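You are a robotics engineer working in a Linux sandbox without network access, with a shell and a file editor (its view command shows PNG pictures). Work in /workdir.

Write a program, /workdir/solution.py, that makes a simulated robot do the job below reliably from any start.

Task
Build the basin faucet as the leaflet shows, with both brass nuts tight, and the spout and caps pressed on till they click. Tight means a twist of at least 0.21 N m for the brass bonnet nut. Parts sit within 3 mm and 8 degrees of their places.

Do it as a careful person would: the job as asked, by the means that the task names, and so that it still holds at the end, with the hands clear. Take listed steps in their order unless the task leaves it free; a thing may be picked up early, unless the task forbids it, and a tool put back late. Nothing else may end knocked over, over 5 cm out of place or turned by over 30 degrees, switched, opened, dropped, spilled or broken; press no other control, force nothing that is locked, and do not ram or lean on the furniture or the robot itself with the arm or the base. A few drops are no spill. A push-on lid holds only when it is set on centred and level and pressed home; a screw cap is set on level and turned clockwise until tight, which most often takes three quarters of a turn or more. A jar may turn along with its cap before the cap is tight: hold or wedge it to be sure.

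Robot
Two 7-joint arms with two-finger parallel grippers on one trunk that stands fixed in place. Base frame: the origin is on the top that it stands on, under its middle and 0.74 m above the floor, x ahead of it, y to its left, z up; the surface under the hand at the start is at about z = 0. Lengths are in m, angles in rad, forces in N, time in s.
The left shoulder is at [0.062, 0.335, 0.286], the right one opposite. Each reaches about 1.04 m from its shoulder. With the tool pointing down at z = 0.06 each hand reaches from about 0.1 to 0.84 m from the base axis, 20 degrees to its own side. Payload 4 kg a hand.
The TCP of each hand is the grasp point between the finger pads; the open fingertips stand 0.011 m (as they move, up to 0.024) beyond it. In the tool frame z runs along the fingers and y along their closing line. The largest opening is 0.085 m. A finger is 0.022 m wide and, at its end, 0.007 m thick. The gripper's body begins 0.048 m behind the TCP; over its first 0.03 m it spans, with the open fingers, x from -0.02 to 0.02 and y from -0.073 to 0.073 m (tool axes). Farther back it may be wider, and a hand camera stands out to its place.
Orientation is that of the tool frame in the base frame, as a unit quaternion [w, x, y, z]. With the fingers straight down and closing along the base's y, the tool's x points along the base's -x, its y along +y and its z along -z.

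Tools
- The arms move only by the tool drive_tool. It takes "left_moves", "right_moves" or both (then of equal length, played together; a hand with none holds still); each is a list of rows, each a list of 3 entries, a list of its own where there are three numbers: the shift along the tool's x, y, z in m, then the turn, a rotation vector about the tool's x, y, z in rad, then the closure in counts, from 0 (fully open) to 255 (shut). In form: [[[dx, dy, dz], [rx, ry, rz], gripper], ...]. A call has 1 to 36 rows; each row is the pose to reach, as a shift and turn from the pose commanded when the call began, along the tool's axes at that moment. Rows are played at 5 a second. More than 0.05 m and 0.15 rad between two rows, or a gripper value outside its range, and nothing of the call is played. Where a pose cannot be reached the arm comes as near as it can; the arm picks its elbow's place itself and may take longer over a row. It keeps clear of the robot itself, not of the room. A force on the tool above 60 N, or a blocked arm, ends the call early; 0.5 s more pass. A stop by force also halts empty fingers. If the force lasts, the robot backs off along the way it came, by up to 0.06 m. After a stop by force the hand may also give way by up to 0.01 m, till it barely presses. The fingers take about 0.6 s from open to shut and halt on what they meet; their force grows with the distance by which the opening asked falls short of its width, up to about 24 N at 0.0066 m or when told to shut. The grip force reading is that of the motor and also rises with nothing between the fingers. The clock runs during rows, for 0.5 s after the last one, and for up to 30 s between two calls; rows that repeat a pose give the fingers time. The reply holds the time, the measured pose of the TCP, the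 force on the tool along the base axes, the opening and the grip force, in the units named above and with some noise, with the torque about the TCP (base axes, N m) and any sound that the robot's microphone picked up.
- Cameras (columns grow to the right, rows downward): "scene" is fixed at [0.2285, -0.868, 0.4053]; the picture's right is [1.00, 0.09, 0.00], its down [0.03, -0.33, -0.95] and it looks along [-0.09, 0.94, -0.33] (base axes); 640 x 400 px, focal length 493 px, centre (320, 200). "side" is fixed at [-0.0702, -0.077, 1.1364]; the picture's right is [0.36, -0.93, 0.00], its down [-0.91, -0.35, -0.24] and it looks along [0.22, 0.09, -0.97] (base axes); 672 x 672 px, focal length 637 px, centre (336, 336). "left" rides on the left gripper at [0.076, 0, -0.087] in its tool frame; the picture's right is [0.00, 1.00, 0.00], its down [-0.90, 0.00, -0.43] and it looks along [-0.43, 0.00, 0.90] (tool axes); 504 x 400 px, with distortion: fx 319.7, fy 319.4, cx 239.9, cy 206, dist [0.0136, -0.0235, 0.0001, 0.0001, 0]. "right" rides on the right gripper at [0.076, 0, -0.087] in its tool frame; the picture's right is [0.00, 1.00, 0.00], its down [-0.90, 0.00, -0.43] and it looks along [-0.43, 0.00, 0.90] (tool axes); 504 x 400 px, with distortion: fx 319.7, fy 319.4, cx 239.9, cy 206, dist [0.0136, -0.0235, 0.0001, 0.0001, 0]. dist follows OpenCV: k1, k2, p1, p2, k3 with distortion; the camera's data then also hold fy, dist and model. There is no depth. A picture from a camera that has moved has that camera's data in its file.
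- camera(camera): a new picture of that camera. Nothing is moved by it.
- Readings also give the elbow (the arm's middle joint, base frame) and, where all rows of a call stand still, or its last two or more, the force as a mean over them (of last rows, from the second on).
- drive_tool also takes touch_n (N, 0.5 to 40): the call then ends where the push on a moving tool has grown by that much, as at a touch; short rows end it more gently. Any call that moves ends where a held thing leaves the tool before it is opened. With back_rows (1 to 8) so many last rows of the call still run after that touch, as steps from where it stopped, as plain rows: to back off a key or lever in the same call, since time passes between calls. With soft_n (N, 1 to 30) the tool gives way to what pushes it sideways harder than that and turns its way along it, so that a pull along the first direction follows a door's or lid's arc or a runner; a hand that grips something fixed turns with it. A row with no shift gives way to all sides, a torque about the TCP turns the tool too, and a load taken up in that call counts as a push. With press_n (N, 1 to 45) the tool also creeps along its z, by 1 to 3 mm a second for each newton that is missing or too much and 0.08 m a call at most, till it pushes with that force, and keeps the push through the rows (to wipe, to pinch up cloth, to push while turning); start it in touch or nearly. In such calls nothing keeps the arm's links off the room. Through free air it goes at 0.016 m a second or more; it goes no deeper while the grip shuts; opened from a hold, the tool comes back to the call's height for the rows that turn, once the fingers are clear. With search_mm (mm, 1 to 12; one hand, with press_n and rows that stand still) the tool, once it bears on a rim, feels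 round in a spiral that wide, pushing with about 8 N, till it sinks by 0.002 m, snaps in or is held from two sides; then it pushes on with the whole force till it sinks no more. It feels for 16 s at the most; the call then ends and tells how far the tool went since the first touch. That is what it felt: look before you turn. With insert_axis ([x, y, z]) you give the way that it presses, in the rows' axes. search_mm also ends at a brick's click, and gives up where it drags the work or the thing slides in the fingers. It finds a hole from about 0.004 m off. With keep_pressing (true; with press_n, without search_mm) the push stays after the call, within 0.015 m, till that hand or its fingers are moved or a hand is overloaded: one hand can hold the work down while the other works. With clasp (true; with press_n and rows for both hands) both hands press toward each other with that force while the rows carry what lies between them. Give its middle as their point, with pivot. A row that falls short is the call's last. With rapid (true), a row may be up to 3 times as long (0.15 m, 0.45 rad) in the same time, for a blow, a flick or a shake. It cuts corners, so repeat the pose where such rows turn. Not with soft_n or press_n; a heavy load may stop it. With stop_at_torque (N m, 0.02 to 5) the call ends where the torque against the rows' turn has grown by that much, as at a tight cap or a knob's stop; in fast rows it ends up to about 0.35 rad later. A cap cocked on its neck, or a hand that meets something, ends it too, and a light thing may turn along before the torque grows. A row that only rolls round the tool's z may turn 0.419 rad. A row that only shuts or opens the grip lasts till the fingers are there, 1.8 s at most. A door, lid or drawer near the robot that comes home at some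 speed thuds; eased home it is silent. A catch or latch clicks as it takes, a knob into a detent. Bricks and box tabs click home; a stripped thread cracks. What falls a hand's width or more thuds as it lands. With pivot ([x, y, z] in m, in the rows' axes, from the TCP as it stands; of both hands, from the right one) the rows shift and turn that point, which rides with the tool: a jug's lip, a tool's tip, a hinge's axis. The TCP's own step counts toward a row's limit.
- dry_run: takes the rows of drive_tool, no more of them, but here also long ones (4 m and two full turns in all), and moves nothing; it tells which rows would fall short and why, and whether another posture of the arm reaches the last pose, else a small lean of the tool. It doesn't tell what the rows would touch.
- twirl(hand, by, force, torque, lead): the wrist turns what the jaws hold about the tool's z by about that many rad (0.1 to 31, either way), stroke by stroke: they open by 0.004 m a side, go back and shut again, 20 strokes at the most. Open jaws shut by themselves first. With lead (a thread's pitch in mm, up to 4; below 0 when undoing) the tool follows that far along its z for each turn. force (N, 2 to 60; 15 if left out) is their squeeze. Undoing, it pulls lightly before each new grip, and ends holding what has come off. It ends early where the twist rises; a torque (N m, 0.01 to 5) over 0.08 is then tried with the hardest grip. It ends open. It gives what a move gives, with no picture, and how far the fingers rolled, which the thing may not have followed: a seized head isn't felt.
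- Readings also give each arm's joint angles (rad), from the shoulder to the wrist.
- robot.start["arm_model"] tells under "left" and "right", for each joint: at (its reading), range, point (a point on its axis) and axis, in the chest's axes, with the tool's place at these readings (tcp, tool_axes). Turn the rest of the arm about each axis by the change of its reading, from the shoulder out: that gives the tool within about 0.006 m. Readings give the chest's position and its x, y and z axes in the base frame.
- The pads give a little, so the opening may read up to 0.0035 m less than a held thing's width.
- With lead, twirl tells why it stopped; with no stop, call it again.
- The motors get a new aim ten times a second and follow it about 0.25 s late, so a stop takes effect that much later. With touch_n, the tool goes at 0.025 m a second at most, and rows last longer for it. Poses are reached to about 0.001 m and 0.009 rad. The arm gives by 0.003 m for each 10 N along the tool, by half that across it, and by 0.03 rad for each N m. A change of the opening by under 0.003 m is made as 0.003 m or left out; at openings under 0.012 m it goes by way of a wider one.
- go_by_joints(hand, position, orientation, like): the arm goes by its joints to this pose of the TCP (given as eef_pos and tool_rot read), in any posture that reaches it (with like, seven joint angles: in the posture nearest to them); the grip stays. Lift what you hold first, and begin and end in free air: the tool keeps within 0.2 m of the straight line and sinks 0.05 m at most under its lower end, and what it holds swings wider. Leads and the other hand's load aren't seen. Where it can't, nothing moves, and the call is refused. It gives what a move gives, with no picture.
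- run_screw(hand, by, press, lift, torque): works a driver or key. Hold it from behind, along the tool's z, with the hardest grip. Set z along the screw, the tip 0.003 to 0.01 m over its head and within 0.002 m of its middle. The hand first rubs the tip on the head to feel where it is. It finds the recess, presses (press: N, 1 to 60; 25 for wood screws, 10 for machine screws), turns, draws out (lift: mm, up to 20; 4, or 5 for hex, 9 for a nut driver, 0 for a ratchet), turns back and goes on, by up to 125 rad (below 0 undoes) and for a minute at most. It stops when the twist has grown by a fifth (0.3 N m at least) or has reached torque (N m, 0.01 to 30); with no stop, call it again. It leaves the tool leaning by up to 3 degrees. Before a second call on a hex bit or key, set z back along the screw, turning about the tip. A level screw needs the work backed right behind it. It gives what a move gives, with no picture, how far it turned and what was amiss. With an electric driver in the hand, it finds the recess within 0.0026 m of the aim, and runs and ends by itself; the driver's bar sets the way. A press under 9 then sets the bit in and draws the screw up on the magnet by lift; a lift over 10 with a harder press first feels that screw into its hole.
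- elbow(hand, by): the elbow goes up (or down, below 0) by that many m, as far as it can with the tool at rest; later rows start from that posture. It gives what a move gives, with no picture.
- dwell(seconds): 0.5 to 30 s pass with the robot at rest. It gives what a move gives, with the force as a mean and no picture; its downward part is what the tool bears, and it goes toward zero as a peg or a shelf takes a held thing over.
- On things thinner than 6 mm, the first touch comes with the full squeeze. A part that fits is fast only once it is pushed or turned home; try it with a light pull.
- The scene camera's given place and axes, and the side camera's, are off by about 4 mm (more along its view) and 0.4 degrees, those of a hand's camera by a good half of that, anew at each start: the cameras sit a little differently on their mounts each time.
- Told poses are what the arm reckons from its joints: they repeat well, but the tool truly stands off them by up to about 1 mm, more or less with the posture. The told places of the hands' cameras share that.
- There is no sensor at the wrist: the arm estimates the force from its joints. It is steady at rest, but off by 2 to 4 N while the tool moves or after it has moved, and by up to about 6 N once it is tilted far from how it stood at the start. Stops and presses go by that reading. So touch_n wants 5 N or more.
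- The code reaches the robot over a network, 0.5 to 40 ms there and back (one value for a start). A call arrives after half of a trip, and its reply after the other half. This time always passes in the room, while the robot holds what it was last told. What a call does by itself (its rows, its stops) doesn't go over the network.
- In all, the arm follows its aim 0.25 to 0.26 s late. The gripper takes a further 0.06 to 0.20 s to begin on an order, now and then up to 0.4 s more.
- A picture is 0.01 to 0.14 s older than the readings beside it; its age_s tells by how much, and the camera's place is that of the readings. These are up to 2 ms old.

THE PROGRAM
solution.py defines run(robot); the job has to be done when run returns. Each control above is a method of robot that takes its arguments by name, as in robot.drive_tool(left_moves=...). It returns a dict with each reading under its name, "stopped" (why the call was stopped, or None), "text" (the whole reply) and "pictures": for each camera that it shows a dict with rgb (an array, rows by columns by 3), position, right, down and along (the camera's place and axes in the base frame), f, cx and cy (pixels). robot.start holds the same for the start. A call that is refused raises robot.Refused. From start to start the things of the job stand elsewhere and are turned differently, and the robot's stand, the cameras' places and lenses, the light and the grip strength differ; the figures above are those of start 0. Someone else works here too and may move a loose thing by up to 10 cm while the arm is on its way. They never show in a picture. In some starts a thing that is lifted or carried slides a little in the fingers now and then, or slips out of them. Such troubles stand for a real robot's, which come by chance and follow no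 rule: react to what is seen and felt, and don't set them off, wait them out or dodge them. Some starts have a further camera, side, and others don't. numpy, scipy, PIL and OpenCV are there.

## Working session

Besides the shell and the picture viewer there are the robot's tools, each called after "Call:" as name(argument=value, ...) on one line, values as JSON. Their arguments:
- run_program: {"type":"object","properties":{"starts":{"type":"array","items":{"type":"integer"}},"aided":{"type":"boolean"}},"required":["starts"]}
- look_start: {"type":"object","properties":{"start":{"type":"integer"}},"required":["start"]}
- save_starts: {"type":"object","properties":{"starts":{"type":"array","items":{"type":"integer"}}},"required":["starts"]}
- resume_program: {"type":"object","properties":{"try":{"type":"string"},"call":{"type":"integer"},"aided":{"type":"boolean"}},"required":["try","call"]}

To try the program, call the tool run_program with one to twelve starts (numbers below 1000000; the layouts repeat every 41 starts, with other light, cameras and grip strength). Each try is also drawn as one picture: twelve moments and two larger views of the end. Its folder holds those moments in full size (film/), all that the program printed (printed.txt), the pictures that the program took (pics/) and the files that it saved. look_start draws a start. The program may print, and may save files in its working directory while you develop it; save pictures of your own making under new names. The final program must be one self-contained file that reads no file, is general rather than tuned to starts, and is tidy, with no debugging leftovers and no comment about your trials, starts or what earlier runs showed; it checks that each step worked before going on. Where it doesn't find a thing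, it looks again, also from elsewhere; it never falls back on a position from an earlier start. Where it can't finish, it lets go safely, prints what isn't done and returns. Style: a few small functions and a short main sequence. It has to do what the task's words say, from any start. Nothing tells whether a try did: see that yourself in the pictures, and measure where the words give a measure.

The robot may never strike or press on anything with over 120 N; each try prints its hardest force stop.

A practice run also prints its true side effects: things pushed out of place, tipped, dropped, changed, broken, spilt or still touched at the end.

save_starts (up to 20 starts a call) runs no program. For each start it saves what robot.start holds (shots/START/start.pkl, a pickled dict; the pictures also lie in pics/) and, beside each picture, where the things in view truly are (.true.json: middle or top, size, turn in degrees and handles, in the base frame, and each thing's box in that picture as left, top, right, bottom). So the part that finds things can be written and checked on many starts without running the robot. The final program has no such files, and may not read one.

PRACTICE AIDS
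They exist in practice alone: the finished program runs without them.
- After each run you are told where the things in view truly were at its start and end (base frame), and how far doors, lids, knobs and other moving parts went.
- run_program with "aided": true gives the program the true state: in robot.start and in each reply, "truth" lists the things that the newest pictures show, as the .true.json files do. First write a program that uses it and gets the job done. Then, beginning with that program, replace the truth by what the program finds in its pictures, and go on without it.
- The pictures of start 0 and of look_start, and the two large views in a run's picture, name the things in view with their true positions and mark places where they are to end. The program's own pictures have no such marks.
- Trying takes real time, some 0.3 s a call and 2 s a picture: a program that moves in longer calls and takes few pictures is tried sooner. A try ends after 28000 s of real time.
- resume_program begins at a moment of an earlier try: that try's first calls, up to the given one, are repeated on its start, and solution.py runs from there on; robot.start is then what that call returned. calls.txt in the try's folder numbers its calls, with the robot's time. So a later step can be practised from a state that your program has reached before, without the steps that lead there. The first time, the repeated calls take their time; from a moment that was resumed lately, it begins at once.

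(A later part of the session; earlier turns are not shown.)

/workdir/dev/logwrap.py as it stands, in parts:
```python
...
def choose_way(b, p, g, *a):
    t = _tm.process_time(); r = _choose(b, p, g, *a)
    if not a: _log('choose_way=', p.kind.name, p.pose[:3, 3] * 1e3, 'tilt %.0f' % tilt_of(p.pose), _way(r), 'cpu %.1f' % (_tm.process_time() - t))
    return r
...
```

Call:
run_program(starts=[13,14,15,16,17,19,21,22,23,24], aided=true)

```text
start 13: the program ran to its end; ended at 657 s after 536 calls; force stops 0; side effects: none; picture: runs/025_start13/film.png
truly, at the start (base frame, m): rubber seat middle [0.671, -0.034, 0.004], turned -6.0 degrees; red valve cartridge middle [0.623, -0.071, 0.031], turned -94.0 degrees; chrome valve cover middle [0.559, -0.071, 0.021], turned 158.0 degrees; cross handle middle [0.129, 0.236, 0.01], turned -40.0 degrees; rubber seat middle [0.646, 0.137, 0.004], turned -174.0 degrees; blue valve cartridge middle [0.604, 0.193, 0.031], turned -144.0 degrees; chrome valve cover middle [0.805, 0.103, 0.021], turned -1.0 degrees; cross handle middle [0.424, 0.255, 0.01], turned 72.0 degrees; nylon bushing middle [0.431, 0.167, 0.005], turned 176.0 degrees; chrome spout collar middle [0.472, -0.109, 0.007], turned 165.0 degrees; drain lift rod middle [0.752, -0.063, 0.062], turned -172.0 degrees; brass bonnet nut middle [0.793, 0.289, 0.009], turned -137.0 degrees; red index cap middle [0.131, 0.114, 0.007], turned -120.0 degrees; brass bonnet nut middle [0.92, 0.25, 0.009], turned 78.0 degrees; blue index cap middle [0.234, 0.096, 0.007], turned 79.0 degrees; chrome spout middle [0.337, 0.279, 0.013], turned -79.0 degrees
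truly, at the end (base frame, m): rubber seat middle [0.671, -0.034, 0.004], turned -6.0 degrees; red valve cartridge middle [0.623, -0.071, 0.031], turned -94.0 degrees; chrome valve cover middle [0.559, -0.071, 0.021], turned 158.0 degrees; cross handle middle [0.129, 0.236, 0.01], turned -40.0 degrees; rubber seat middle [0.646, 0.137, 0.004], turned -174.0 degrees; blue valve cartridge middle [0.604, 0.193, 0.031], turned -144.0 degrees; chrome valve cover middle [0.805, 0.103, 0.021], turned -1.0 degrees; cross handle middle [0.424, 0.255, 0.01], turned 72.0 degrees; nylon bushing middle [0.431, 0.167, 0.005], turned 176.0 degrees; chrome spout collar middle [0.472, -0.109, 0.007], turned 165.0 degrees; drain lift rod middle [0.511, 0.003, 0.086], turned -180.0 degrees; brass bonnet nut middle [0.793, 0.289, 0.009], turned -137.0 degrees; red index cap middle [0.131, 0.114, 0.007], turned -120.0 degrees; brass bonnet nut middle [0.92, 0.25, 0.009], turned 78.0 degrees; blue index cap middle [0.234, 0.096, 0.007], turned 79.0 degrees; chrome spout middle [0.337, 0.279, 0.013], turned -79.0 degrees

start 14: the program ran to its end; ended at 584 s after 421 calls; force stops 0; side effects: none; picture: runs/025_start14/film.png
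truly, at the start (base frame, m): rubber seat middle [0.606, -0.075, 0.004], turned -130.0 degrees; red valve cartridge middle [0.544, 0.273, 0.031], turned 23.0 degrees; chrome valve cover middle [0.759, 0.021, 0.021], turned -180.0 degrees; cross handle middle [0.137, 0.18, 0.01], turned -139.0 degrees; rubber seat middle [0.74, 0.151, 0.004], turned 62.0 degrees; blue valve cartridge middle [0.663, 0.105, 0.01], turned -39.0 degrees; chrome valve cover middle [0.995, 0.166, 0.021], turned 95.0 degrees; cross handle middle [0.03, -0.148, 0.01], turned 71.0 degrees; nylon bushing middle [0.399, -0.103, 0.005], turned 123.0 degrees; chrome spout collar middle [0.342, -0.055, 0.007], turned 86.0 degrees; drain lift rod middle [0.776, -0.122, 0.062], turned -161.0 degrees; brass bonnet nut middle [0.628, 0.282, 0.009], turned -161.0 degrees; red index cap middle [0.347, 0.247, 0.007], turned 21.0 degrees; brass bonnet nut middle [0.911, 0.127, 0.009], turned -56.0 degrees; blue index cap middle [0.463, -0.127, 0.007], turned -99.0 degrees; chrome spout middle [0.383, 0.27, 0.013], turned 155.0 degrees
truly, at the end (base frame, m): rubber seat middle [0.606, -0.075, 0.004], turned -130.0 degrees; red valve cartridge middle [0.544, 0.273, 0.031], turned 23.0 degrees; chrome valve cover middle [0.759, 0.021, 0.021], turned -180.0 degrees; cross handle middle [0.137, 0.18, 0.01], turned -139.0 degrees; rubber seat middle [0.74, 0.151, 0.004], turned 62.0 degrees; blue valve cartridge middle [0.28, 0.02, 0.031], turned 0.0 degrees; chrome valve cover middle [0.995, 0.166, 0.021], turned 95.0 degrees; cross handle middle [0.03, -0.148, 0.01], turned 71.0 degrees; nylon bushing middle [0.399, -0.103, 0.005], turned 123.0 degrees; chrome spout collar middle [0.342, -0.055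, 0.007], turned 86.0 degrees; drain lift rod middle [0.51, 0.003, 0.086], turned 150.0 degrees; brass bonnet nut middle [0.628, 0.282, 0.009], turned -161.0 degrees; red index cap middle [0.347, 0.247, 0.007], turned 21.0 degrees; brass bonnet nut middle [0.911, 0.127, 0.009], turned -56.0 degrees; blue index cap middle [0.463, -0.127, 0.007], turned -99.0 degrees; chrome spout middle [0.383, 0.27, 0.013], turned 155.0 degrees

start 15: the program ran to its end; ended at 464 s after 255 calls; force stops 0; side effects: none; picture: runs/025_start15/film.png
truly, at the start (base frame, m): rubber seat middle [0.409, 0.093, 0.004], turned 52.0 degrees; red valve cartridge middle [0.49, -0.051, 0.031], turned -14.0 degrees; chrome valve cover middle [0.223, -0.051, 0.021], turned 119.0 degrees; cross handle middle [0.236, -0.596, 0.01], turned 109.0 degrees; rubber seat middle [0.337, -0.026, 0.004], turned 108.0 degrees; blue valve cartridge middle [0.49, -0.128, 0.031], turned 51.0 degrees; chrome valve cover middle [0.116, 0.223, 0.021], turned -19.0 degrees; cross handle middle [0.524, -0.707, 0.01], turned -16.0 degrees; nylon bushing middle [0.202, -0.114, 0.005], turned -83.0 degrees; chrome spout collar middle [0.397, -0.236, 0.007], turned -149.0 degrees; drain lift rod middle [0.415, -0.09, 0.062], turned -80.0 degrees; brass bonnet nut middle [0.315, 0.158, 0.009], turned 81.0 degrees; red index cap middle [0.172, -0.305, 0.007], turned 96.0 degrees; brass bonnet nut middle [0.474, -0.337, 0.009], turned -71.0 degrees; blue index cap middle [0.464, -0.256, 0.007], turned 128.0 degrees; chrome spout middle [0.447, -0.524, 0.013], turned 175.0 degrees
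truly, at the end (base frame, m): rubber seat middle [0.409, 0.093, 0.004], turned 52.0 degrees; red valve cartridge middle [0.49, -0.051, 0.031], turned -14.0 degrees; chrome valve cover middle [0.3, 0.06, 0.021], turned 6.0 degrees; cross handle middle [0.236, -0.596, 0.01], turned 109.0 degrees; rubber seat middle [0.337, -0.026, 0.004], turned 108.0 degrees; blue valve cartridge middle [0.49, -0.128, 0.031], turned 51.0 degrees; chrome valve cover middle [0.116, 0.223, 0.021], turned -19.0 degrees; cross handle middle [0.524, -0.707, 0.01], turned -16.0 degrees; nylon bushing middle [0.202, -0.114, 0.005], turned -83.0 degrees; chrome spout collar middle [0.397, -0.236, 0.007], turned -149.0 degrees; drain lift rod middle [0.415, -0.09, 0.062], turned -80.0 degrees; brass bonnet nut middle [0.315, 0.158, 0.009], turned 81.0 degrees; red index cap middle [0.172, -0.305, 0.007], turned 96.0 degrees; brass bonnet nut middle [0.474, -0.337, 0.009], turned -71.0 degrees; blue index cap middle [0.464, -0.256, 0.007], turned 128.0 degrees; chrome spout middle [0.447, -0.524, 0.013], turned 175.0 degrees

start 16: the program ran to its end; ended at 541 s after 285 calls; force stops 0; side effects: none; picture: runs/025_start16/film.png
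truly, at the start (base frame, m): rubber seat middle [0.403, -0.129, 0.004], turned 13.0 degrees; red valve cartridge middle [0.364, 0.24, 0.031], turned 103.0 degrees; chrome valve cover middle [0.311, 0.097, 0.021], turned 95.0 degrees; cross handle middle [0.53, -0.449, 0.01], turned -35.0 degrees; rubber seat middle [0.215, -0.152, 0.004], turned -150.0 degrees; blue valve cartridge middle [0.385, 0.062, 0.031], turned 39.0 degrees; chrome valve cover middle [0.099, 0.158, 0.021], turned -121.0 degrees; cross handle middle [0.224, -0.64, 0.01], turned 163.0 degrees; nylon bushing middle [0.422, -0.054, 0.005], turned -1.0 degrees; chrome spout collar middle [0.306, -0.335, 0.007], turned -67.0 degrees; drain lift rod middle [0.493, 0.123, 0.062], turned -90.0 degrees; brass bonnet nut middle [0.226, 0.308, 0.009], turned -86.0 degrees; red index cap middle [0.154, -0.555, 0.007], turned 123.0 degrees; brass bonnet nut middle [0.213, -0.058, 0.009], turned -1.0 degrees; blue index cap middle [0.47, -0.301, 0.007], turned 96.0 degrees; chrome spout middle [0.381, -0.29, 0.016], turned 13.0 degrees
truly, at the end (base frame, m): rubber seat middle [0.403, -0.129, 0.004], turned 13.0 degrees; red valve cartridge middle [0.364, 0.24, 0.031], turned 103.0 degrees; chrome valve cover middle [0.34, 0.14, 0.021], turned -37.0 degrees; cross handle middle [0.53, -0.449, 0.01], turned -35.0 degrees; rubber seat middle [0.215, -0.152, 0.004], turned -150.0 degrees; blue valve cartridge middle [0.385, 0.062, 0.031], turned 39.0 degrees; chrome valve cover middle [0.099, 0.158, 0.021], turned -121.0 degrees; cross handle middle [0.224, -0.64, 0.01], turned 163.0 degrees; nylon bushing middle [0.422, -0.054, 0.005], turned -1.0 degrees; chrome spout collar middle [0.306, -0.335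, 0.007], turned -67.0 degrees; drain lift rod middle [0.493, 0.123, 0.062], turned -90.0 degrees; brass bonnet nut middle [0.226, 0.308, 0.009], turned -86.0 degrees; red index cap middle [0.154, -0.555, 0.007], turned 123.0 degrees; brass bonnet nut middle [0.213, -0.058, 0.009], turned -1.0 degrees; blue index cap middle [0.47, -0.301, 0.007], turned 96.0 degrees; chrome spout middle [0.381, -0.29, 0.016], turned 13.0 degrees

start 17: the program ran to its end; ended at 786 s after 447 calls; force stops 0; side effects: none; picture: runs/025_start17/film.png
truly, at the start (base frame, m): rubber seat middle [0.491, 0.517, 0.004], turned 61.0 degrees; red valve cartridge middle [0.078, 0.509, 0.031], turned -75.0 degrees; chrome valve cover middle [0.287, 0.691, 0.021], turned 11.0 degrees; cross handle middle [0.079, -0.212, 0.01], turned -141.0 degrees; rubber seat middle [0.256, 0.391, 0.004], turned 8.0 degrees; blue valve cartridge middle [0.339, 0.38, 0.031], turned 82.0 degrees; chrome valve cover middle [0.236, 0.467, 0.021], turned 93.0 degrees; cross handle middle [0.234, -0.222, 0.01], turned 55.0 degrees; nylon bushing middle [0.118, 0.129, 0.005], turned -85.0 degrees; chrome spout collar middle [0.376, 0.29, 0.007], turned -148.0 degrees; drain lift rod middle [0.321, 0.455, 0.062], turned -109.0 degrees; brass bonnet nut middle [0.091, 0.19, 0.009], turned -40.0 degrees; red index cap middle [0.215, -0.119, 0.007], turned -107.0 degrees; brass bonnet nut middle [0.231, 0.537, 0.009], turned -157.0 degrees; blue index cap middle [0.161, 0.197, 0.007], turned -70.0 degrees; chrome spout middle [0.353, 0.024, 0.013], turned 84.0 degrees
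truly, at the end (base frame, m): rubber seat middle [0.491, 0.517, 0.004], turned 61.0 degrees; red valve cartridge middle [0.078, 0.509, 0.031], turned -75.0 degrees; chrome valve cover middle [0.288, 0.688, 0.021], turned 13.0 degrees; cross handle middle [0.079, -0.212, 0.01], turned -141.0 degrees; rubber seat middle [0.479, -0.12, 0.004], turned 0.0 degrees; blue valve cartridge middle [0.339, 0.38, 0.031], turned 82.0 degrees; chrome valve cover middle [0.236, 0.467, 0.021], turned 93.0 degrees; cross handle middle [0.234, -0.222, 0.01], turned 55.0 degrees; nylon bushing middle [0.118, 0.129, 0.005], turned -85.0 degrees; chrome spout collar middle [0.216, -0.006, 0.022], turned 126.0 degrees; drain lift rod middle [0.321, 0.455, 0.062], turned -109.0 degrees; brass bonnet nut middle [0.091, 0.19, 0.009], turned -40.0 degrees; red index cap middle [0.215, -0.119, 0.007], turned -107.0 degrees; brass bonnet nut middle [0.231, 0.537, 0.009], turned -157.0 degrees; blue index cap middle [0.161, 0.197, 0.007], turned -70.0 degrees; chrome spout middle [0.353, 0.024, 0.013], turned 84.0 degrees

start 19: the program ran to its end; ended at 786 s after 428 calls; force stops 0; side effects: none; picture: runs/025_start19/film.png
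truly, at the start (base frame, m): rubber seat middle [0.216, -0.044, 0.004], turned -134.0 degrees; red valve cartridge middle [0.353, 0.038, 0.031], turned -149.0 degrees; chrome valve cover middle [0.29, 0.118, 0.021], turned -73.0 degrees; cross handle middle [0.277, -0.459, 0.01], turned -87.0 degrees; rubber seat middle [0.414, -0.107, 0.004], turned -35.0 degrees; blue valve cartridge middle [0.11, 0.006, 0.031], turned -156.0 degrees; chrome valve cover middle [0.11, 0.221, 0.021], turned -150.0 degrees; cross handle middle [0.275, -0.654, 0.01], turned 88.0 degrees; nylon bushing middle [0.149, -0.539, 0.005], turned 140.0 degrees; chrome spout collar middle [0.222, -0.384, 0.007], turned -163.0 degrees; drain lift rod middle [0.464, 0.13, 0.062], turned -82.0 degrees; brass bonnet nut middle [0.237, 0.316, 0.009], turned -101.0 degrees; red index cap middle [0.196, -0.277, 0.007], turned -87.0 degrees; brass bonnet nut middle [0.373, 0.19, 0.009], turned 132.0 degrees; blue index cap middle [0.411, -0.195, 0.007], turned -178.0 degrees; chrome spout middle [0.466, -0.445, 0.019], turned -12.0 degrees
truly, at the end (base frame, m): rubber seat middle [0.216, -0.044, 0.004], turned -134.0 degrees; red valve cartridge middle [0.353, 0.038, 0.031], turned -149.0 degrees; chrome valve cover middle [0.29, 0.118, 0.021], turned -73.0 degrees; cross handle middle [0.44, 0.0, 0.01], turned -75.0 degrees; rubber seat middle [0.44, -0.1, 0.004], turned 0.0 degrees; blue valve cartridge middle [0.11, 0.006, 0.031], turned -156.0 degrees; chrome valve cover middle [0.11, 0.221, 0.021], turned -150.0 degrees; cross handle middle [0.275, -0.654, 0.01], turned 88.0 degrees; nylon bushing middle [0.149, -0.539, 0.005], turned 140.0 degrees; chrome spout collar middle [0.222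, -0.384, 0.007], turned -163.0 degrees; drain lift rod middle [0.464, 0.13, 0.062], turned -82.0 degrees; brass bonnet nut middle [0.237, 0.316, 0.009], turned -101.0 degrees; red index cap middle [0.196, -0.277, 0.007], turned -87.0 degrees; brass bonnet nut middle [0.373, 0.19, 0.009], turned 132.0 degrees; blue index cap middle [0.411, -0.195, 0.007], turned -178.0 degrees; chrome spout middle [0.466, -0.445, 0.019], turned -12.0 degrees

start 21: the program ran to its end; ended at 545 s after 295 calls; force stops 0; side effects: none; picture: runs/025_start21/film.png
truly, at the start (base frame, m): rubber seat middle [0.312, 0.355, 0.004], turned 100.0 degrees; red valve cartridge middle [0.438, 0.169, 0.031], turned 130.0 degrees; chrome valve cover middle [0.555, 0.494, 0.021], turned 84.0 degrees; cross handle middle [0.539, -0.275, 0.01], turned -8.0 degrees; rubber seat middle [0.167, 0.454, 0.004], turned 161.0 degrees; blue valve cartridge middle [0.476, 0.102, 0.031], turned 119.0 degrees; chrome valve cover middle [0.377, 0.467, 0.021], turned 49.0 degrees; cross handle middle [0.261, -0.338, 0.01], turned -179.0 degrees; nylon bushing middle [0.411, -0.045, 0.005], turned 82.0 degrees; chrome spout collar middle [0.304, -0.43, 0.007], turned 37.0 degrees; drain lift rod middle [0.371, 0.242, 0.062], turned -98.0 degrees; brass bonnet nut middle [0.598, 0.287, 0.009], turned 136.0 degrees; red index cap middle [0.274, -0.127, 0.007], turned 28.0 degrees; brass bonnet nut middle [0.23, 0.352, 0.009], turned 83.0 degrees; blue index cap middle [0.225, -0.111, 0.007], turned 24.0 degrees; chrome spout middle [0.234, -0.45, 0.013], turned -93.0 degrees
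truly, at the end (base frame, m): rubber seat middle [0.312, 0.355, 0.004], turned 100.0 degrees; red valve cartridge middle [0.438, 0.169, 0.031], turned 130.0 degrees; chrome valve cover middle [0.555, 0.494, 0.021], turned 84.0 degrees; cross handle middle [0.539, -0.275, 0.01], turned -8.0 degrees; rubber seat middle [0.167, 0.454, 0.004], turned 161.0 degrees; blue valve cartridge middle [0.476, 0.102, 0.031], turned 119.0 degrees; chrome valve cover middle [0.377, 0.467, 0.021], turned 49.0 degrees; cross handle middle [0.261, -0.338, 0.01], turned -179.0 degrees; nylon bushing middle [0.411, -0.045, 0.005], turned 82.0 degrees; chrome spout collar middle [0.304, -0.43, 0.007], turned 37.0 degrees; drain lift rod middle [0.371, 0.242, 0.062], turned -98.0 degrees; red index cap middle [0.463, 0.018, 0.007], turned -61.0 degrees; brass bonnet nut middle [0.23, 0.352, 0.009], turned 83.0 degrees; blue index cap middle [0.225, -0.111, 0.007], turned 24.0 degrees; chrome spout middle [0.234, -0.45, 0.013], turned -93.0 degrees; leaflet middle [0.621, 0.014, 0.133], turned -92.0 degrees

start 22: the program ran to its end; ended at 748 s after 505 calls; force stops 0; side effects: none; picture: runs/025_start22/film.png
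truly, at the start (base frame, m): rubber seat middle [0.427, 0.233, 0.004], turned 75.0 degrees; red valve cartridge middle [0.248, 0.535, 0.031], turned -90.0 degrees; chrome valve cover middle [0.308, 0.568, 0.021], turned 37.0 degrees; cross handle middle [0.261, -0.317, 0.01], turned -104.0 degrees; rubber seat middle [0.367, 0.36, 0.004], turned -67.0 degrees; blue valve cartridge middle [0.471, 0.174, 0.031], turned 77.0 degrees; chrome valve cover middle [0.461, 0.307, 0.021], turned -29.0 degrees; cross handle middle [0.33, -0.048, 0.01], turned -81.0 degrees; nylon bushing middle [0.452, 0.095, 0.005], turned 105.0 degrees; chrome spout collar middle [0.193, 0.032, 0.007], turned -50.0 degrees; drain lift rod middle [0.472, 0.435, 0.062], turned -77.0 degrees; brass bonnet nut middle [0.132, 0.184, 0.009], turned -2.0 degrees; red index cap middle [0.578, -0.041, 0.007], turned 147.0 degrees; brass bonnet nut middle [0.258, 0.433, 0.009], turned -139.0 degrees; blue index cap middle [0.316, -0.161, 0.007], turned -117.0 degrees; chrome spout middle [0.184, -0.15, 0.013], turned -46.0 degrees
truly, at the end (base frame, m): rubber seat middle [0.427, 0.233, 0.004], turned 75.0 degrees; red valve cartridge middle [0.248, 0.535, 0.031], turned -90.0 degrees; chrome valve cover middle [0.308, 0.568, 0.021], turned 37.0 degrees; cross handle middle [0.261, -0.317, 0.01], turned -104.0 degrees; rubber seat middle [0.367, 0.36, 0.004], turned -67.0 degrees; blue valve cartridge middle [0.471, 0.174, 0.031], turned 77.0 degrees; chrome valve cover middle [0.461, 0.307, 0.021], turned -29.0 degrees; cross handle middle [0.33, -0.048, 0.01], turned -81.0 degrees; nylon bushing middle [0.452, 0.095, 0.005], turned 105.0 degrees; chrome spout collar middle [0.193, 0.032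, 0.007], turned -50.0 degrees; drain lift rod middle [0.343, 0.157, 0.086], turned -120.0 degrees; brass bonnet nut middle [0.132, 0.184, 0.009], turned -2.0 degrees; red index cap middle [0.578, -0.041, 0.007], turned 147.0 degrees; brass bonnet nut middle [0.258, 0.433, 0.009], turned -139.0 degrees; blue index cap middle [0.441, 0.0, 0.007], turned 127.0 degrees; chrome spout middle [0.184, -0.15, 0.013], turned -46.0 degrees

start 23: the program ran to its end; ended at 873 s after 480 calls; force stops 0; side effects: none; picture: runs/025_start23/film.png
truly, at the start (base frame, m): rubber seat middle [0.192, 0.301, 0.004], turned 178.0 degrees; red valve cartridge middle [0.041, 0.212, 0.031], turned 156.0 degrees; chrome valve cover middle [0.434, 0.324, 0.021], turned 106.0 degrees; cross handle middle [0.198, 0.016, 0.01], turned 55.0 degrees; rubber seat middle [0.199, 0.408, 0.004], turned -96.0 degrees; blue valve cartridge middle [0.438, 0.117, 0.031], turned 109.0 degrees; chrome valve cover middle [0.576, 0.32, 0.021], turned -78.0 degrees; cross handle middle [0.272, -0.333, 0.01], turned 74.0 degrees; nylon bushing middle [0.423, -0.161, 0.005], turned -159.0 degrees; chrome spout collar middle [0.505, -0.334, 0.007], turned 39.0 degrees; drain lift rod middle [0.346, 0.225, 0.062], turned -91.0 degrees; brass bonnet nut middle [0.209, 0.106, 0.009], turned -151.0 degrees; red index cap middle [0.323, -0.237, 0.007], turned 172.0 degrees; brass bonnet nut middle [0.12, 0.138, 0.009], turned 176.0 degrees; blue index cap middle [0.348, -0.354, 0.007], turned -168.0 degrees; chrome spout middle [0.191, -0.21, 0.013], turned -97.0 degrees
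truly, at the end (base frame, m): rubber seat middle [0.192, 0.301, 0.004], turned 178.0 degrees; red valve cartridge middle [0.041, 0.212, 0.031], turned 156.0 degrees; chrome valve cover middle [0.434, 0.324, 0.021], turned 106.0 degrees; cross handle middle [0.198, 0.016, 0.01], turned 55.0 degrees; rubber seat middle [0.199, 0.408, 0.004], turned -96.0 degrees; blue valve cartridge middle [0.438, 0.117, 0.031], turned 109.0 degrees; cross handle middle [0.272, -0.333, 0.01], turned 74.0 degrees; nylon bushing middle [0.439, -0.12, 0.005], turned -91.0 degrees; chrome spout collar middle [0.505, -0.334, 0.007], turned 39.0 degrees; drain lift rod middle [0.441, 0.0, 0.005], turned -28.0 degrees; brass bonnet nut middle [0.209, 0.106, 0.009], turned -151.0 degrees; red index cap middle [0.323, -0.237, 0.007], turned 172.0 degrees; brass bonnet nut middle [0.12, 0.138, 0.009], turned 176.0 degrees; blue index cap middle [0.348, -0.354, 0.007], turned -168.0 degrees; chrome spout middle [0.191, -0.21, 0.013], turned -97.0 degrees; spout rest middle [0.425, -0.319, 0.036], turned 180.0 degrees

start 24: the program ran to its end; ended at 330 s after 181 calls; force stops 0; side effects: none; picture: runs/025_start24/film.png
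truly, at the start (base frame, m): rubber seat middle [0.423, 0.081, 0.004], turned 100.0 degrees; red valve cartridge middle [0.492, -0.03, 0.031], turned 155.0 degrees; chrome valve cover middle [0.409, 0.208, 0.021], turned 93.0 degrees; cross handle middle [0.216, -0.294, 0.01], turned -71.0 degrees; rubber seat middle [0.166, 0.075, 0.004], turned -66.0 degrees; blue valve cartridge middle [0.359, 0.527, 0.031], turned -172.0 degrees; chrome valve cover middle [0.253, 0.446, 0.021], turned -108.0 degrees; cross handle middle [0.143, -0.163, 0.01], turned -4.0 degrees; nylon bushing middle [0.47, 0.082, 0.005], turned 58.0 degrees; chrome spout collar middle [0.364, -0.375, 0.007], turned -96.0 degrees; drain lift rod middle [0.414, 0.283, 0.062], turned -100.0 degrees; brass bonnet nut middle [0.178, 0.401, 0.009], turned -40.0 degrees; red index cap middle [0.126, -0.085, 0.007], turned 110.0 degrees; brass bonnet nut middle [0.268, 0.272, 0.009], turned 166.0 degrees; blue index cap middle [0.355, -0.297, 0.007], turned 26.0 degrees; chrome spout middle [0.499, -0.227, 0.018], turned 38.0 degrees
truly, at the end (base frame, m): rubber seat middle [0.423, 0.081, 0.004], turned 100.0 degrees; red valve cartridge middle [0.492, -0.03, 0.031], turned 155.0 degrees; chrome valve cover middle [0.409, 0.208, 0.021], turned 93.0 degrees; cross handle middle [0.216, -0.294, 0.01], turned -71.0 degrees; rubber seat middle [0.166, 0.075, 0.004], turned -66.0 degrees; blue valve cartridge middle [0.359, 0.527, 0.031], turned -172.0 degrees; chrome valve cover middle [0.253, 0.446, 0.021], turned -108.0 degrees; cross handle middle [0.143, -0.163, 0.01], turned -4.0 degrees; nylon bushing middle [0.47, 0.082, 0.005], turned 58.0 degrees; chrome spout collar middle [0.364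, -0.375, 0.007], turned -96.0 degrees; drain lift rod middle [0.414, 0.283, 0.062], turned -100.0 degrees; brass bonnet nut middle [0.242, -0.139, 0.017], turned 30.0 degrees; red index cap middle [0.126, -0.085, 0.007], turned 110.0 degrees; brass bonnet nut middle [0.268, 0.272, 0.009], turned 166.0 degrees; blue index cap middle [0.355, -0.297, 0.007], turned 26.0 degrees; chrome spout middle [0.445, -0.123, 0.013], turned -23.0 degrees
```

```bash
cd /workdir; for s in 13 14 22; do grep " ROD " runs/025_start$s/log.txt | sed 's/.* ROD //; s/\. */ /g' | paste - - | sed 's/before//; s/after//' | tr -s ' ' | sort -t'(' -k2 | tr '\n' ';'; echo; done; for s in 14 15 16 17 19 21 22 23 24; do echo "== $s"; grep "TIP\|EXP t\|RECOVERED\|choose_way=\|UNDER\|TROUBLE\|Error\|LOGFAIL" runs/025_start$s/log.txt | awk '/UNDER/{if(u++%4)next} {print}' | cut -c13-150 | sed 's/^ *//; s/choose_way= //; s/cpu.*//' | uniq; done
```

```text
 [ 0 -3 86 ] 4	 () [ 0 -3 86 ] 4; [-2 -2 86 ] 4	 () [ 0 -3 86 ] 4; [ 0 4 86 ] 4	 () [ 0 4 86 ] 4; [-3 2 86 ] 4	 () [-1 4 86 ] 4; [ 0 1 87 ] 0	 (-8, 2) [ 0 -2 87 ] 3; [-2 1 87 ] 3	 (-8, 2) [ 1 1 87 ] 0; [ 2 0 87 ] 3	 (-8, 2) [-1 -2 87 ] 4; [-3 2 86 ] 4	 (-8, 2) [-1 4 86 ] 4; [ 2 -2 86 ] 4	 (-8, 3) [ 0 -2 86 ] 4; [ 0 -3 86 ] 5	 (-8, 3) [ 0 -2 87 ] 3; [-3 2 86 ] 4	 (-8, 3) [ 0 4 86 ] 4; [ 3 0 87 ] 3	 (-8, 3) [-4 1 86 ] 4; [ 3 -1 86 ] 4	 (-8, 4 5) [ 2 -1 87 ] 3; [-2 1 87 ] 3	 (-8, 4 5) [ 2 1 87 ] 2; [-2 0 87 ] 3	 (-8, 4 5) [ 2 1 87 ] 3; [ 2 4 86 ] 4	 (-8, 4 5) [ 2 4 86 ] 4; [ 1 4 86 ] 4	 (-8, 6) [ 2 3 86 ] 4; [ 3 -1 86 ] 4	 (-8, 6) [ 3 -1 86 ] 4; [ 3 0 86 ] 4	 (-8, 6) [ 3 -1 86 ] 4; [ 3 2 87 ] 3	 (-8, 6) [ 3 3 86 ] 4;
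 [-1 2 87 ] 1	 () [-1 2 87 ] 1; [ 1 3 87 ] 4	 () [-1 4 86 ] 4; [-1 0 87 ] 2	 (-8, 2) [ 0 -1 87 ] 2; [ 2 -1 87 ] 3	 (-8, 2) [ 1 -2 86 ] 4; [-3 0 86 ] 4	 (-8, 3) [ 1 -2 86 ] 4; [ 3 1 86 ] 4	 (-8, 3) [-2 1 87 ] 1; [-2 -2 86 ] 4	 (-8, 4 5) [-1 -2 86 ] 4; [ 1 4 86 ] 4	 (-8, 4 5) [-3 3 86 ] 4; [-3 -1 87 ] 4	 (-8, 6) [-2 -2 86 ] 5; [-1 -1 87 ] 2	 (-8, 6) [-3 -2 86 ] 4;
 [ 1 2 86 ] 4	 () [-0 3 86 ] 4; [-1 2 87 ] 2	 () [-1 2 87 ] 2; [ 2 2 86 ] 4	 (-8, 2) [ 1 3 86 ] 4; [ 1 -2 87 ] 3	 (-8, 2) [-0 -3 86 ] 4; [ 1 -3 86 ] 4	 (-8, 3) [-0 -3 86 ] 4; [-4 1 87 ] 3	 (-8, 3) [-2 3 86 ] 4; [ 2 2 86 ] 4	 (-8, 4 5) [-2 3 86 ] 4; [ 2 0 87 ] 3	 (-8, 4 5) [-3 0 87 ] 2; [-4 1 86 ] 4	 (-8, 6) [-3 -2 87 ] 4; [-2 -3 86 ] 4	 (-8, 6) [-4 -2 86 ] 4;
== 14
blue cartridge [662.14  74.37  16.78] tilt 103 left slant 103 goal [294.73  -5.51  16.78] TABLE tilt 103 
blue cartridge [294.73  -5.51  16.78] tilt 103 left slant 103 goal [360.   0. 250.] THEN right slant 0 goal [429.72  44.48  3
RECOVERED
rod [ 776.76 -123.95    5.08] tilt 2 right slant 16 goal [509.76   4.56  29.75] 
== 15
TIP left slant 32 goal [310.42  78.04  22.77] TABLE tilt 88
UNDER v26 true-est [ 2.1  -2.83  0.21] yaw 142.0/158 tilt 95/94
cover [312.6   74.9   23.45] tilt 94 left slant 62 goal [299.53  59.19   2.58] TABLE tilt 7 
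cover [300.68  61.18   0.  ] tilt 0 left slant 0 goal [ 304.84 -160.04   30.15] 
RECOVERED
== 16
TIP left slant 32 goal [261.96  69.58  22.79] TABLE tilt 88
UNDER v26 true-est [ 0.83 -0.1   0.2 ] yaw -66.0/-56 tilt 95/94
TIP left slant 127 goal [280.17  80.1   42.56] TABLE tilt 178
UNDER v34 true-est [-2.39  0.35 -0.  ] yaw -112.0/-15 tilt 180/180
cover [276.69  80.34  42.  ] tilt 180 right slant 180 goal [460.   0. 330.] THEN left slant 0 goal [304.68 -60.23  29.86] 
RECOVERED
== 17
TIP left slant 40 goal [214.24 -23.33  22.82] TABLE tilt 96
TROUBLE in set_down the fingers don't hold the collar
EXP trouble the fingers don't hold the collar
collar [277.25 720.     0.  ] tilt 0 left slant 8 goal [254.87 210.29  30.11] 
TROUBLE in review the collar is no longer where it was
TROUBLE in take the collar is no longer where it was
EXP trouble the collar is no longer where it was
collar [280.94 719.34   0.  ] tilt 0 left slant 8 goal [254.87 210.29  30.11] 
collar [279.97 705.46  -0.03] tilt 0 left slant 8 goal [254.87 210.29  30.11] 
TROUBLE in feel_load the fingers don't hold the collar
TROUBLE in grasp the fingers don't hold the collar
TROUBLE in take the fingers don't hold the collar
EXP trouble the fingers don't hold the collar
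TIP left slant 32 goal [ 563.46 -118.     15.18] TABLE tilt 88
TROUBLE in set_down the fingers don't hold the seat
EXP trouble the fingers don't hold the seat
seat [314.72 376.67   9.49] tilt 90 right slant 82 goal [ 478.   -116.54    9.49] TABLE tilt 90 
seat [ 478.   -116.54    9.49] tilt 90 right slant 58 goal [ 479.65 -199.4     3.89] TABLE tilt 10 
seat [ 480. -200.    0.] tilt 0 right slant 0 goal [254.88 290.28  53.54] 
RECOVERED
== 19
TIP right slant 40 goal [440.     9.95  30.97] TABLE tilt 96
UNDER v26 true-est [  0.   -48.79  -0.  ] yaw -83.0/180 tilt 180/180
handle [439.09 -48.43  20.  ] tilt 180 right slant 180 goal [460.   0. 330.] THEN left slant 0 goal [304.66 -59.7   71.6 ] 
handle [439.09 -48.43  20.  ] tilt 180 right slant 180 goal [460.   0. 330.] THEN left slant 0 goal [304.66 -59.7   71.6 ] cp
RECOVERED
TIP right slant 32 goal [438.   -96.54  15.18] TABLE tilt 88
UNDER v59 true-est [ 3.  -1.  -0.5] yaw 31.0/30 tilt 90/90
seat [ 444.2  -103.78    9.49] tilt 90 right slant 58 goal [ 440.35 -100.6     3.89] TABLE tilt 10 
seat [ 440. -100.    0.] tilt 0 left slant 0 goal [304.65 -59.7   53.  ] 
RECOVERED
== 21
TIP left slant 32 goal [463.23  25.6   16.6 ] TABLE tilt 88
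UNDER v25 true-est [ -3.98 -13.97  -3.43] yaw -107.0/-30 tilt 180/90
TIP left slant 140 goal [460.    20.    13.79] TABLE tilt 180
UNDER v35 true-est [-1.  -0.   0.5] yaw -151.0/-45 tilt 180/180
red cap [458.62  20.91  13.  ] tilt 180 left slant 180 goal [460.   0. 330.] THEN right slant 0 goal [304.43 140.73  92.09] cp
red cap [458.62  20.91  13.  ] tilt 180 left slant 180 goal [460.   0. 330.] THEN right slant 0 goal [304.43 140.73  92.09] c
RECOVERED
== 22
TIP right slant 32 goal [436.77   5.6   16.6 ] TABLE tilt 88
UNDER v26 true-est [  9.98 -18.97  -3.45] yaw 72.0/30 tilt 180/90
blue cap [449.13 -18.21  13.  ] tilt 180 right slant 180 goal [460.   0. 330.] THEN left slant 0 goal [304.45  80.27  91.64] c
blue cap [449.13 -18.21  13.  ] tilt 180 right slant 180 goal [460.   0. 330.] THEN left slant 0 goal [304.45  80.27  91.64] 
RECOVERED
rod [472.44 436.28   5.04] tilt 2 left slant 0 goal [344.4  160.27  29.62] 
== 23
TIP right slant 42 goal [440.    56.5   14.99] TABLE tilt 90
UNDER v26 true-est [-3.    1.   -0.13] yaw 3.0/-179 tilt 87/88
rod [438.28  57.41   2.63] tilt 88 left slant 88 goal [460.   0. 250.] THEN right slant 16 goal [345.46  10.35  30.14] 
TROUBLE in grasp the right hand stopped short
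TROUBLE in hand_over the right hand stopped short
EXP trouble the right hand stopped short
rod [496.38  -0.39   2.63] tilt 88 left slant 88 goal [460.   0. 250.] THEN right slant 0 goal [345.46  10.35  30.14] 
TROUBLE in grasp the right hand stopped short
TROUBLE in hand_over the right hand stopped short
EXP trouble the right hand stopped short
TIP left slant 32 goal [ 397.5  -184.33   16.48] TABLE tilt 88
UNDER v76 true-est [ 9.   15.   -7.98] yaw -76.0/150 tilt 180/90
bushing [ 409.84 -164.24    0.  ] tilt 0 right slant 0 goal [305.46  10.3   30.15] 
RECOVERED
== 24
spout [ 475.76 -291.03   16.29] tilt 93 right slant 93 goal [460.   0. 330.] THEN left slant 0 goal [304.59  59.76  47.88] 
spout [ 475.76 -291.03   16.29] tilt 93 right slant 93 goal [460.   0. 330.] THEN left slant 0 goal [304.59  59.76  47.88] cp
RECOVERED
TIP right slant 32 goal [ 244.48 -147.77   17.  ] TABLE tilt 88
TROUBLE in take the right arm has no free way
EXP trouble the right arm has no free way
TROUBLE in survey the hands don't get over the table
EXP trouble the hands don't get over the table
TROUBLE in survey the hands don't get over the table
EXP trouble the hands don't get over the table
```

```bash
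cd /workdir; sed -n '/TIP right/,$p' runs/025_start24/log.txt | cut -c1-190 | head -40; echo; grep "      collar\|sighted collar" runs/025_start17/log.txt | cut -c1-150; sed -n '/TIP left slant 40/,/EXP trouble/p' runs/025_start17/log.txt | cut -c1-190
```

```text
 171  313.3 TIP right slant 32 goal [ 244.48 -147.77   17.  ] TABLE tilt 88
 171  313.3 set_down 
 172  318.9  . go_by r    -> [400.3  -0.1 329.9] F [-2.5 -1.1 -0.8] o 32.4 miss 0.3 dq 0.04
 173  321.8  . go_by r    -> [ 231.2 -124.7   49. ] F [ 0.1 -0.1  0. ] o 32.4 miss 0.2 dq 0.03
 175  322.8  feel_load= v35 [ 8.92  0.02 26.1 ] [-30.31  -0.08] true-est [-0.15 -0.84 -1.14] yaw 24.0/29 tilt 88/88 cpu 0.2
 176  324.1  . drive r 3 [-12.44  -0.02   8.37] {'touch_n': 8} -> [ 231.  -124.9   34.1] F [ 2.2 -2.2 -1.1] o 32.4 
 177  325.8  . drive r 6 [-8.71 -0.01  5.86] {'touch_n': 5} -> [ 231.7 -124.6   24.1] F [ 1.4 -2.1  3. ] o 32.4 
 177  325.8  let_go 
 178  326.7   . drive r 1 [0. 0. 0.]  -> [ 231.7 -124.7   24. ] F [ 0.3 -2.6  1.3] o 42.0 
 179  327.6   . drive r 2 [0. 0. 0.]  -> [ 231.7 -124.6   24.1] F [ 0.3 -2.6  1.3] o 42.0 
 180  328.9   . drive r 4 [  0.   0. -30.]  -> [ 218.  -102.5   40. ] F [ 2.3 -2.5  0.4] o 42.0 
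 181  330.1   . drive r 3 [  0.  -0. -60.]  -> [193.3 -59.7  74.6] F [ 0.6 -3.   0.1] o 42.0 
 181  330.1 take 
 181  330.1  TROUBLE in take the right arm has no free way
 181  330.1 EXP trouble the right arm has no free way
 181  330.1 free_hands 
 181  330.1 survey 
 181  330.1  TROUBLE in survey the hands don't get over the table
 181  330.1 EXP trouble the hands don't get over the table
 181  330.1 free_hands 
 181  330.1 survey 
 181  330.1  TROUBLE in survey the hands don't get over the table
 181  330.1 EXP trouble the hands don't get over the table
 181  330.1 free_hands 
 181  330.1 END

      collar [375.64 290.85   0.  ] 0.78 true-est [ 0.36 -0.85  0.  ] yaw -148.0/0 tilt 0/0
 100  211.2   sighted collar [375.74 290.42   0.42] tilt 0 mark 0.82
      collar [277.25 720.     0.  ] 0.51 true-est [  97.75 -429.      0.  ] yaw -148.0/0 tilt 0/0
 184  357.1   sighted collar [279.41 707.48   0.08] tilt 0 mark 0.11
 184  357.1   sighted collar [274.58 685.66   0.  ] tilt 0 mark 0.30
 184  357.1   sighted collar [268.59 858.61   0.  ] tilt 0 mark 0.03
 184  357.1   sighted collar [216.46 832.56   0.  ] tilt 0 mark 0.02
 184  357.1   sighted collar [196.63 858.72   0.  ] tilt 0 mark 0.02
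 184  357.1   sighted collar [276.3 686.4  14. ] tilt 180 mark 0.23
 184  357.1   sighted collar [271.44 855.51  14.  ] tilt 180 mark 0.05
      collar [280.94 719.34   0.  ] 0.52 true-est [ -64.94 -725.34   15.  ] yaw 126.0/0 tilt 90/0
 254  484.5   sighted collar [279.97 705.46  -0.03] tilt 0 mark 0.18
 254  484.5   sighted collar [273.38 685.55   0.  ] tilt 0 mark 0.30
 254  484.5   sighted collar [274.87 858.17   0.  ] tilt 0 mark 0.03
 254  484.5   sighted collar [237.5  854.11   0.  ] tilt 0 mark 0.03
 254  484.5   sighted collar [274.81 686.54  14.  ] tilt 180 mark 0.22
 261  495.9   sighted collar [277.49 704.76   0.24] tilt 0 mark 0.23
 261  495.9   sighted collar [277.59 704.28   0.  ] tilt 0 mark 0.23
 261  495.9   sighted collar [234.44 863.87   0.  ] tilt 0 mark 0.06
 261  495.9   sighted collar [280.68 687.1   14.  ] tilt 180 mark 0.22
 261  495.9   sighted collar [242.03 857.45  14.  ] tilt 180 mark 0.08
      collar [280.19 712.44   0.  ] 0.52 true-est [ -64.19 -718.44   15.  ] yaw 126.0/0 tilt 90/0
 107  219.6 TIP left slant 40 goal [214.24 -23.33  22.82] TABLE tilt 96
 107  219.6 set_down 
 108  221.2  . drive l 4 [-57.85   0.   -68.94]  -> [375.5 282.3 155.7] F [-1.1  0.1 -1.8] o 44.1 
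 109  221.2  REFUSED go_by_joints it found no way there; nothing moved [235.93 -10.73 144.06]
 109  225.0  . go_by l    -> [242.6 169.1 113.3] F [-0.4  2.2 -0.2] o 44.1 miss 0.7 dq 0.01
 110  228.6  . go_by l    -> [230.9   2.9 139.8] F [-2.1  3.   1.9] o 39.1 miss 15.1 dq 0.06 STOP: stopped (left hand): the held thing left the tool; the commanded pose is now the measured o
 110  228.6  TROUBLE in set_down the fingers don't hold the collar
 110  228.6 EXP trouble the fingers don't hold the collar
```

```bash
cd /workdir; sed -n '/choose_way= rod \[438/,/EXP trouble/p' runs/025_start23/log.txt | cut -c1-200 | grep -v "drive . [12] \[ *-*0\. *-*0\. *-*0\.\]"
```

```text
 194  351.4 choose_way= rod [438.28  57.41   2.63] tilt 88 left slant 88 goal [460.   0. 250.] THEN right slant 16 goal [345.46  10.35  30.14] cpu 2.4
 194  351.4 take 
 194  351.4  choose_way= rod [438.28  57.41   2.63] tilt 88 left slant 88 goal [460.   0. 250.] THEN right slant 16 goal [345.46  10.35  30.14] cpu 1.9
 195  384.5  . go_by r    -> [ 497.4 -262.9  924. ] F [-1.6 -0.4 -0.2] o 19.2 miss 0.5 dq 0.01
 196  386.5  . go_by l    -> [632.1  40.5 511.7] F [-2.2  0.3 -1.2] o 19.5 miss 0.2 dq 0.03
 197  388.3  . go_by l    -> [436.8 -47.5 115. ] F [-0.1 -0.7 -0.6] o 19.5 miss 0.8 dq 0.02
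 200  393.5  . drive l 14 [0. 0. 0.]  -> [438.  -47.3 115.5] F [-0.7 -0.5  0.8] o 35.5 
 203  398.0  . drive l 14 [0. 0. 0.]  -> [437.7 -47.8 116.5] F [ 0.4 -1.   0.1] o 35.5 
 205  399.0   sighted rod [439.25  57.45   2.99] tilt 88 mark 0.55
 205  399.0   sighted rod [439.33  57.61   2.63] tilt 88 mark 0.54
 205  399.0   sighted rod [439.54 -57.9    2.63] tilt 88 mark 0.41
 205  399.0   sighted rod [364.58  71.59   2.63] tilt 88 mark 0.16
 205  399.0   sighted rod [ 362.46 -146.4     2.63] tilt 88 mark 0.12
 205  399.0   sighted rod [363.45 -41.25   2.63] tilt 88 mark 0.24
 205  399.0   sighted rod [363.4  -68.89   2.63] tilt 88 mark 0.14
 205  399.0   sighted rod [406.89 -39.77   2.63] tilt 88 mark 0.07
 205  399.0   sighted rod [463.5  -59.78   2.63] tilt 88 mark 0.07
 205  399.0  review= v43 v44 [439.25  57.45   2.99] true-est [-0.91 -0.02 -0.45] yaw 3.0/-1 tilt 87/88 cpu 2.4
 205  399.0  grasp 
 206  402.6   . drive l 2 [-0.06  0.6  54.64]  -> [436.4 -47.4  61. ] F [ 0.1 -0.7 -1. ] o 35.5 
 207  404.7   . drive l 8 [ 0.  0. 35.] {'touch_n': 8} -> [436.6 -47.   26. ] F [-0.7 -0.5  0.3] o 35.5 
 211  407.5   feel_load= v45 [-104.49    0.17   23.01] [57.24 -0.09] true-est [-0.59 -0.03 -0.46] yaw 2.0/-1 tilt 87/88 cpu 0.2
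 212  409.0  . drive l 4 [  0.   0. -40.]  -> [436.7 -47.3  66.4] F [-0.9 -0.5 -0.8] o 13.4 
 212  409.0 hand_over 
 213  412.7  . go_by l    -> [453.1 -56.4 341.2] F [-1.7 -0.5 -0.3] o 13.4 miss 0.6 dq 0.04
 215  413.8  feel_load= v46 [-104.49    0.17   23.01] [57.24 -0.09] true-est [-0.16 -0.54 -0.54] yaw 59.0/11 tilt 41/42 cpu 0.2
 216  421.9  . go_by r    -> [ 429.4 -144.2  402. ] F [-0.6 -1.3  0.1] o 19.2 miss 0.4 dq 0.05
 220  425.0  grasp 
 221  426.1   . drive r 2 [-1.04  0.67 53.69]  -> [ 445.2 -106.7  366.4] F [-1.3 -2.   1. ] o 35.2 
 222  428.2   . drive r 8 [ 0.  0. 35.] {'touch_n': 8} -> [452.5 -91.1 351.8] F [-0.6 -1.   0.3] o 35.2  STOP: stopped in row 8 (right hand): the force on the tool changed by as much as was asked (han
 222  428.2   TROUBLE in grasp the right hand stopped short
 222  428.2  TROUBLE in hand_over the right hand stopped short
 222  428.2 EXP trouble the right hand stopped short
```

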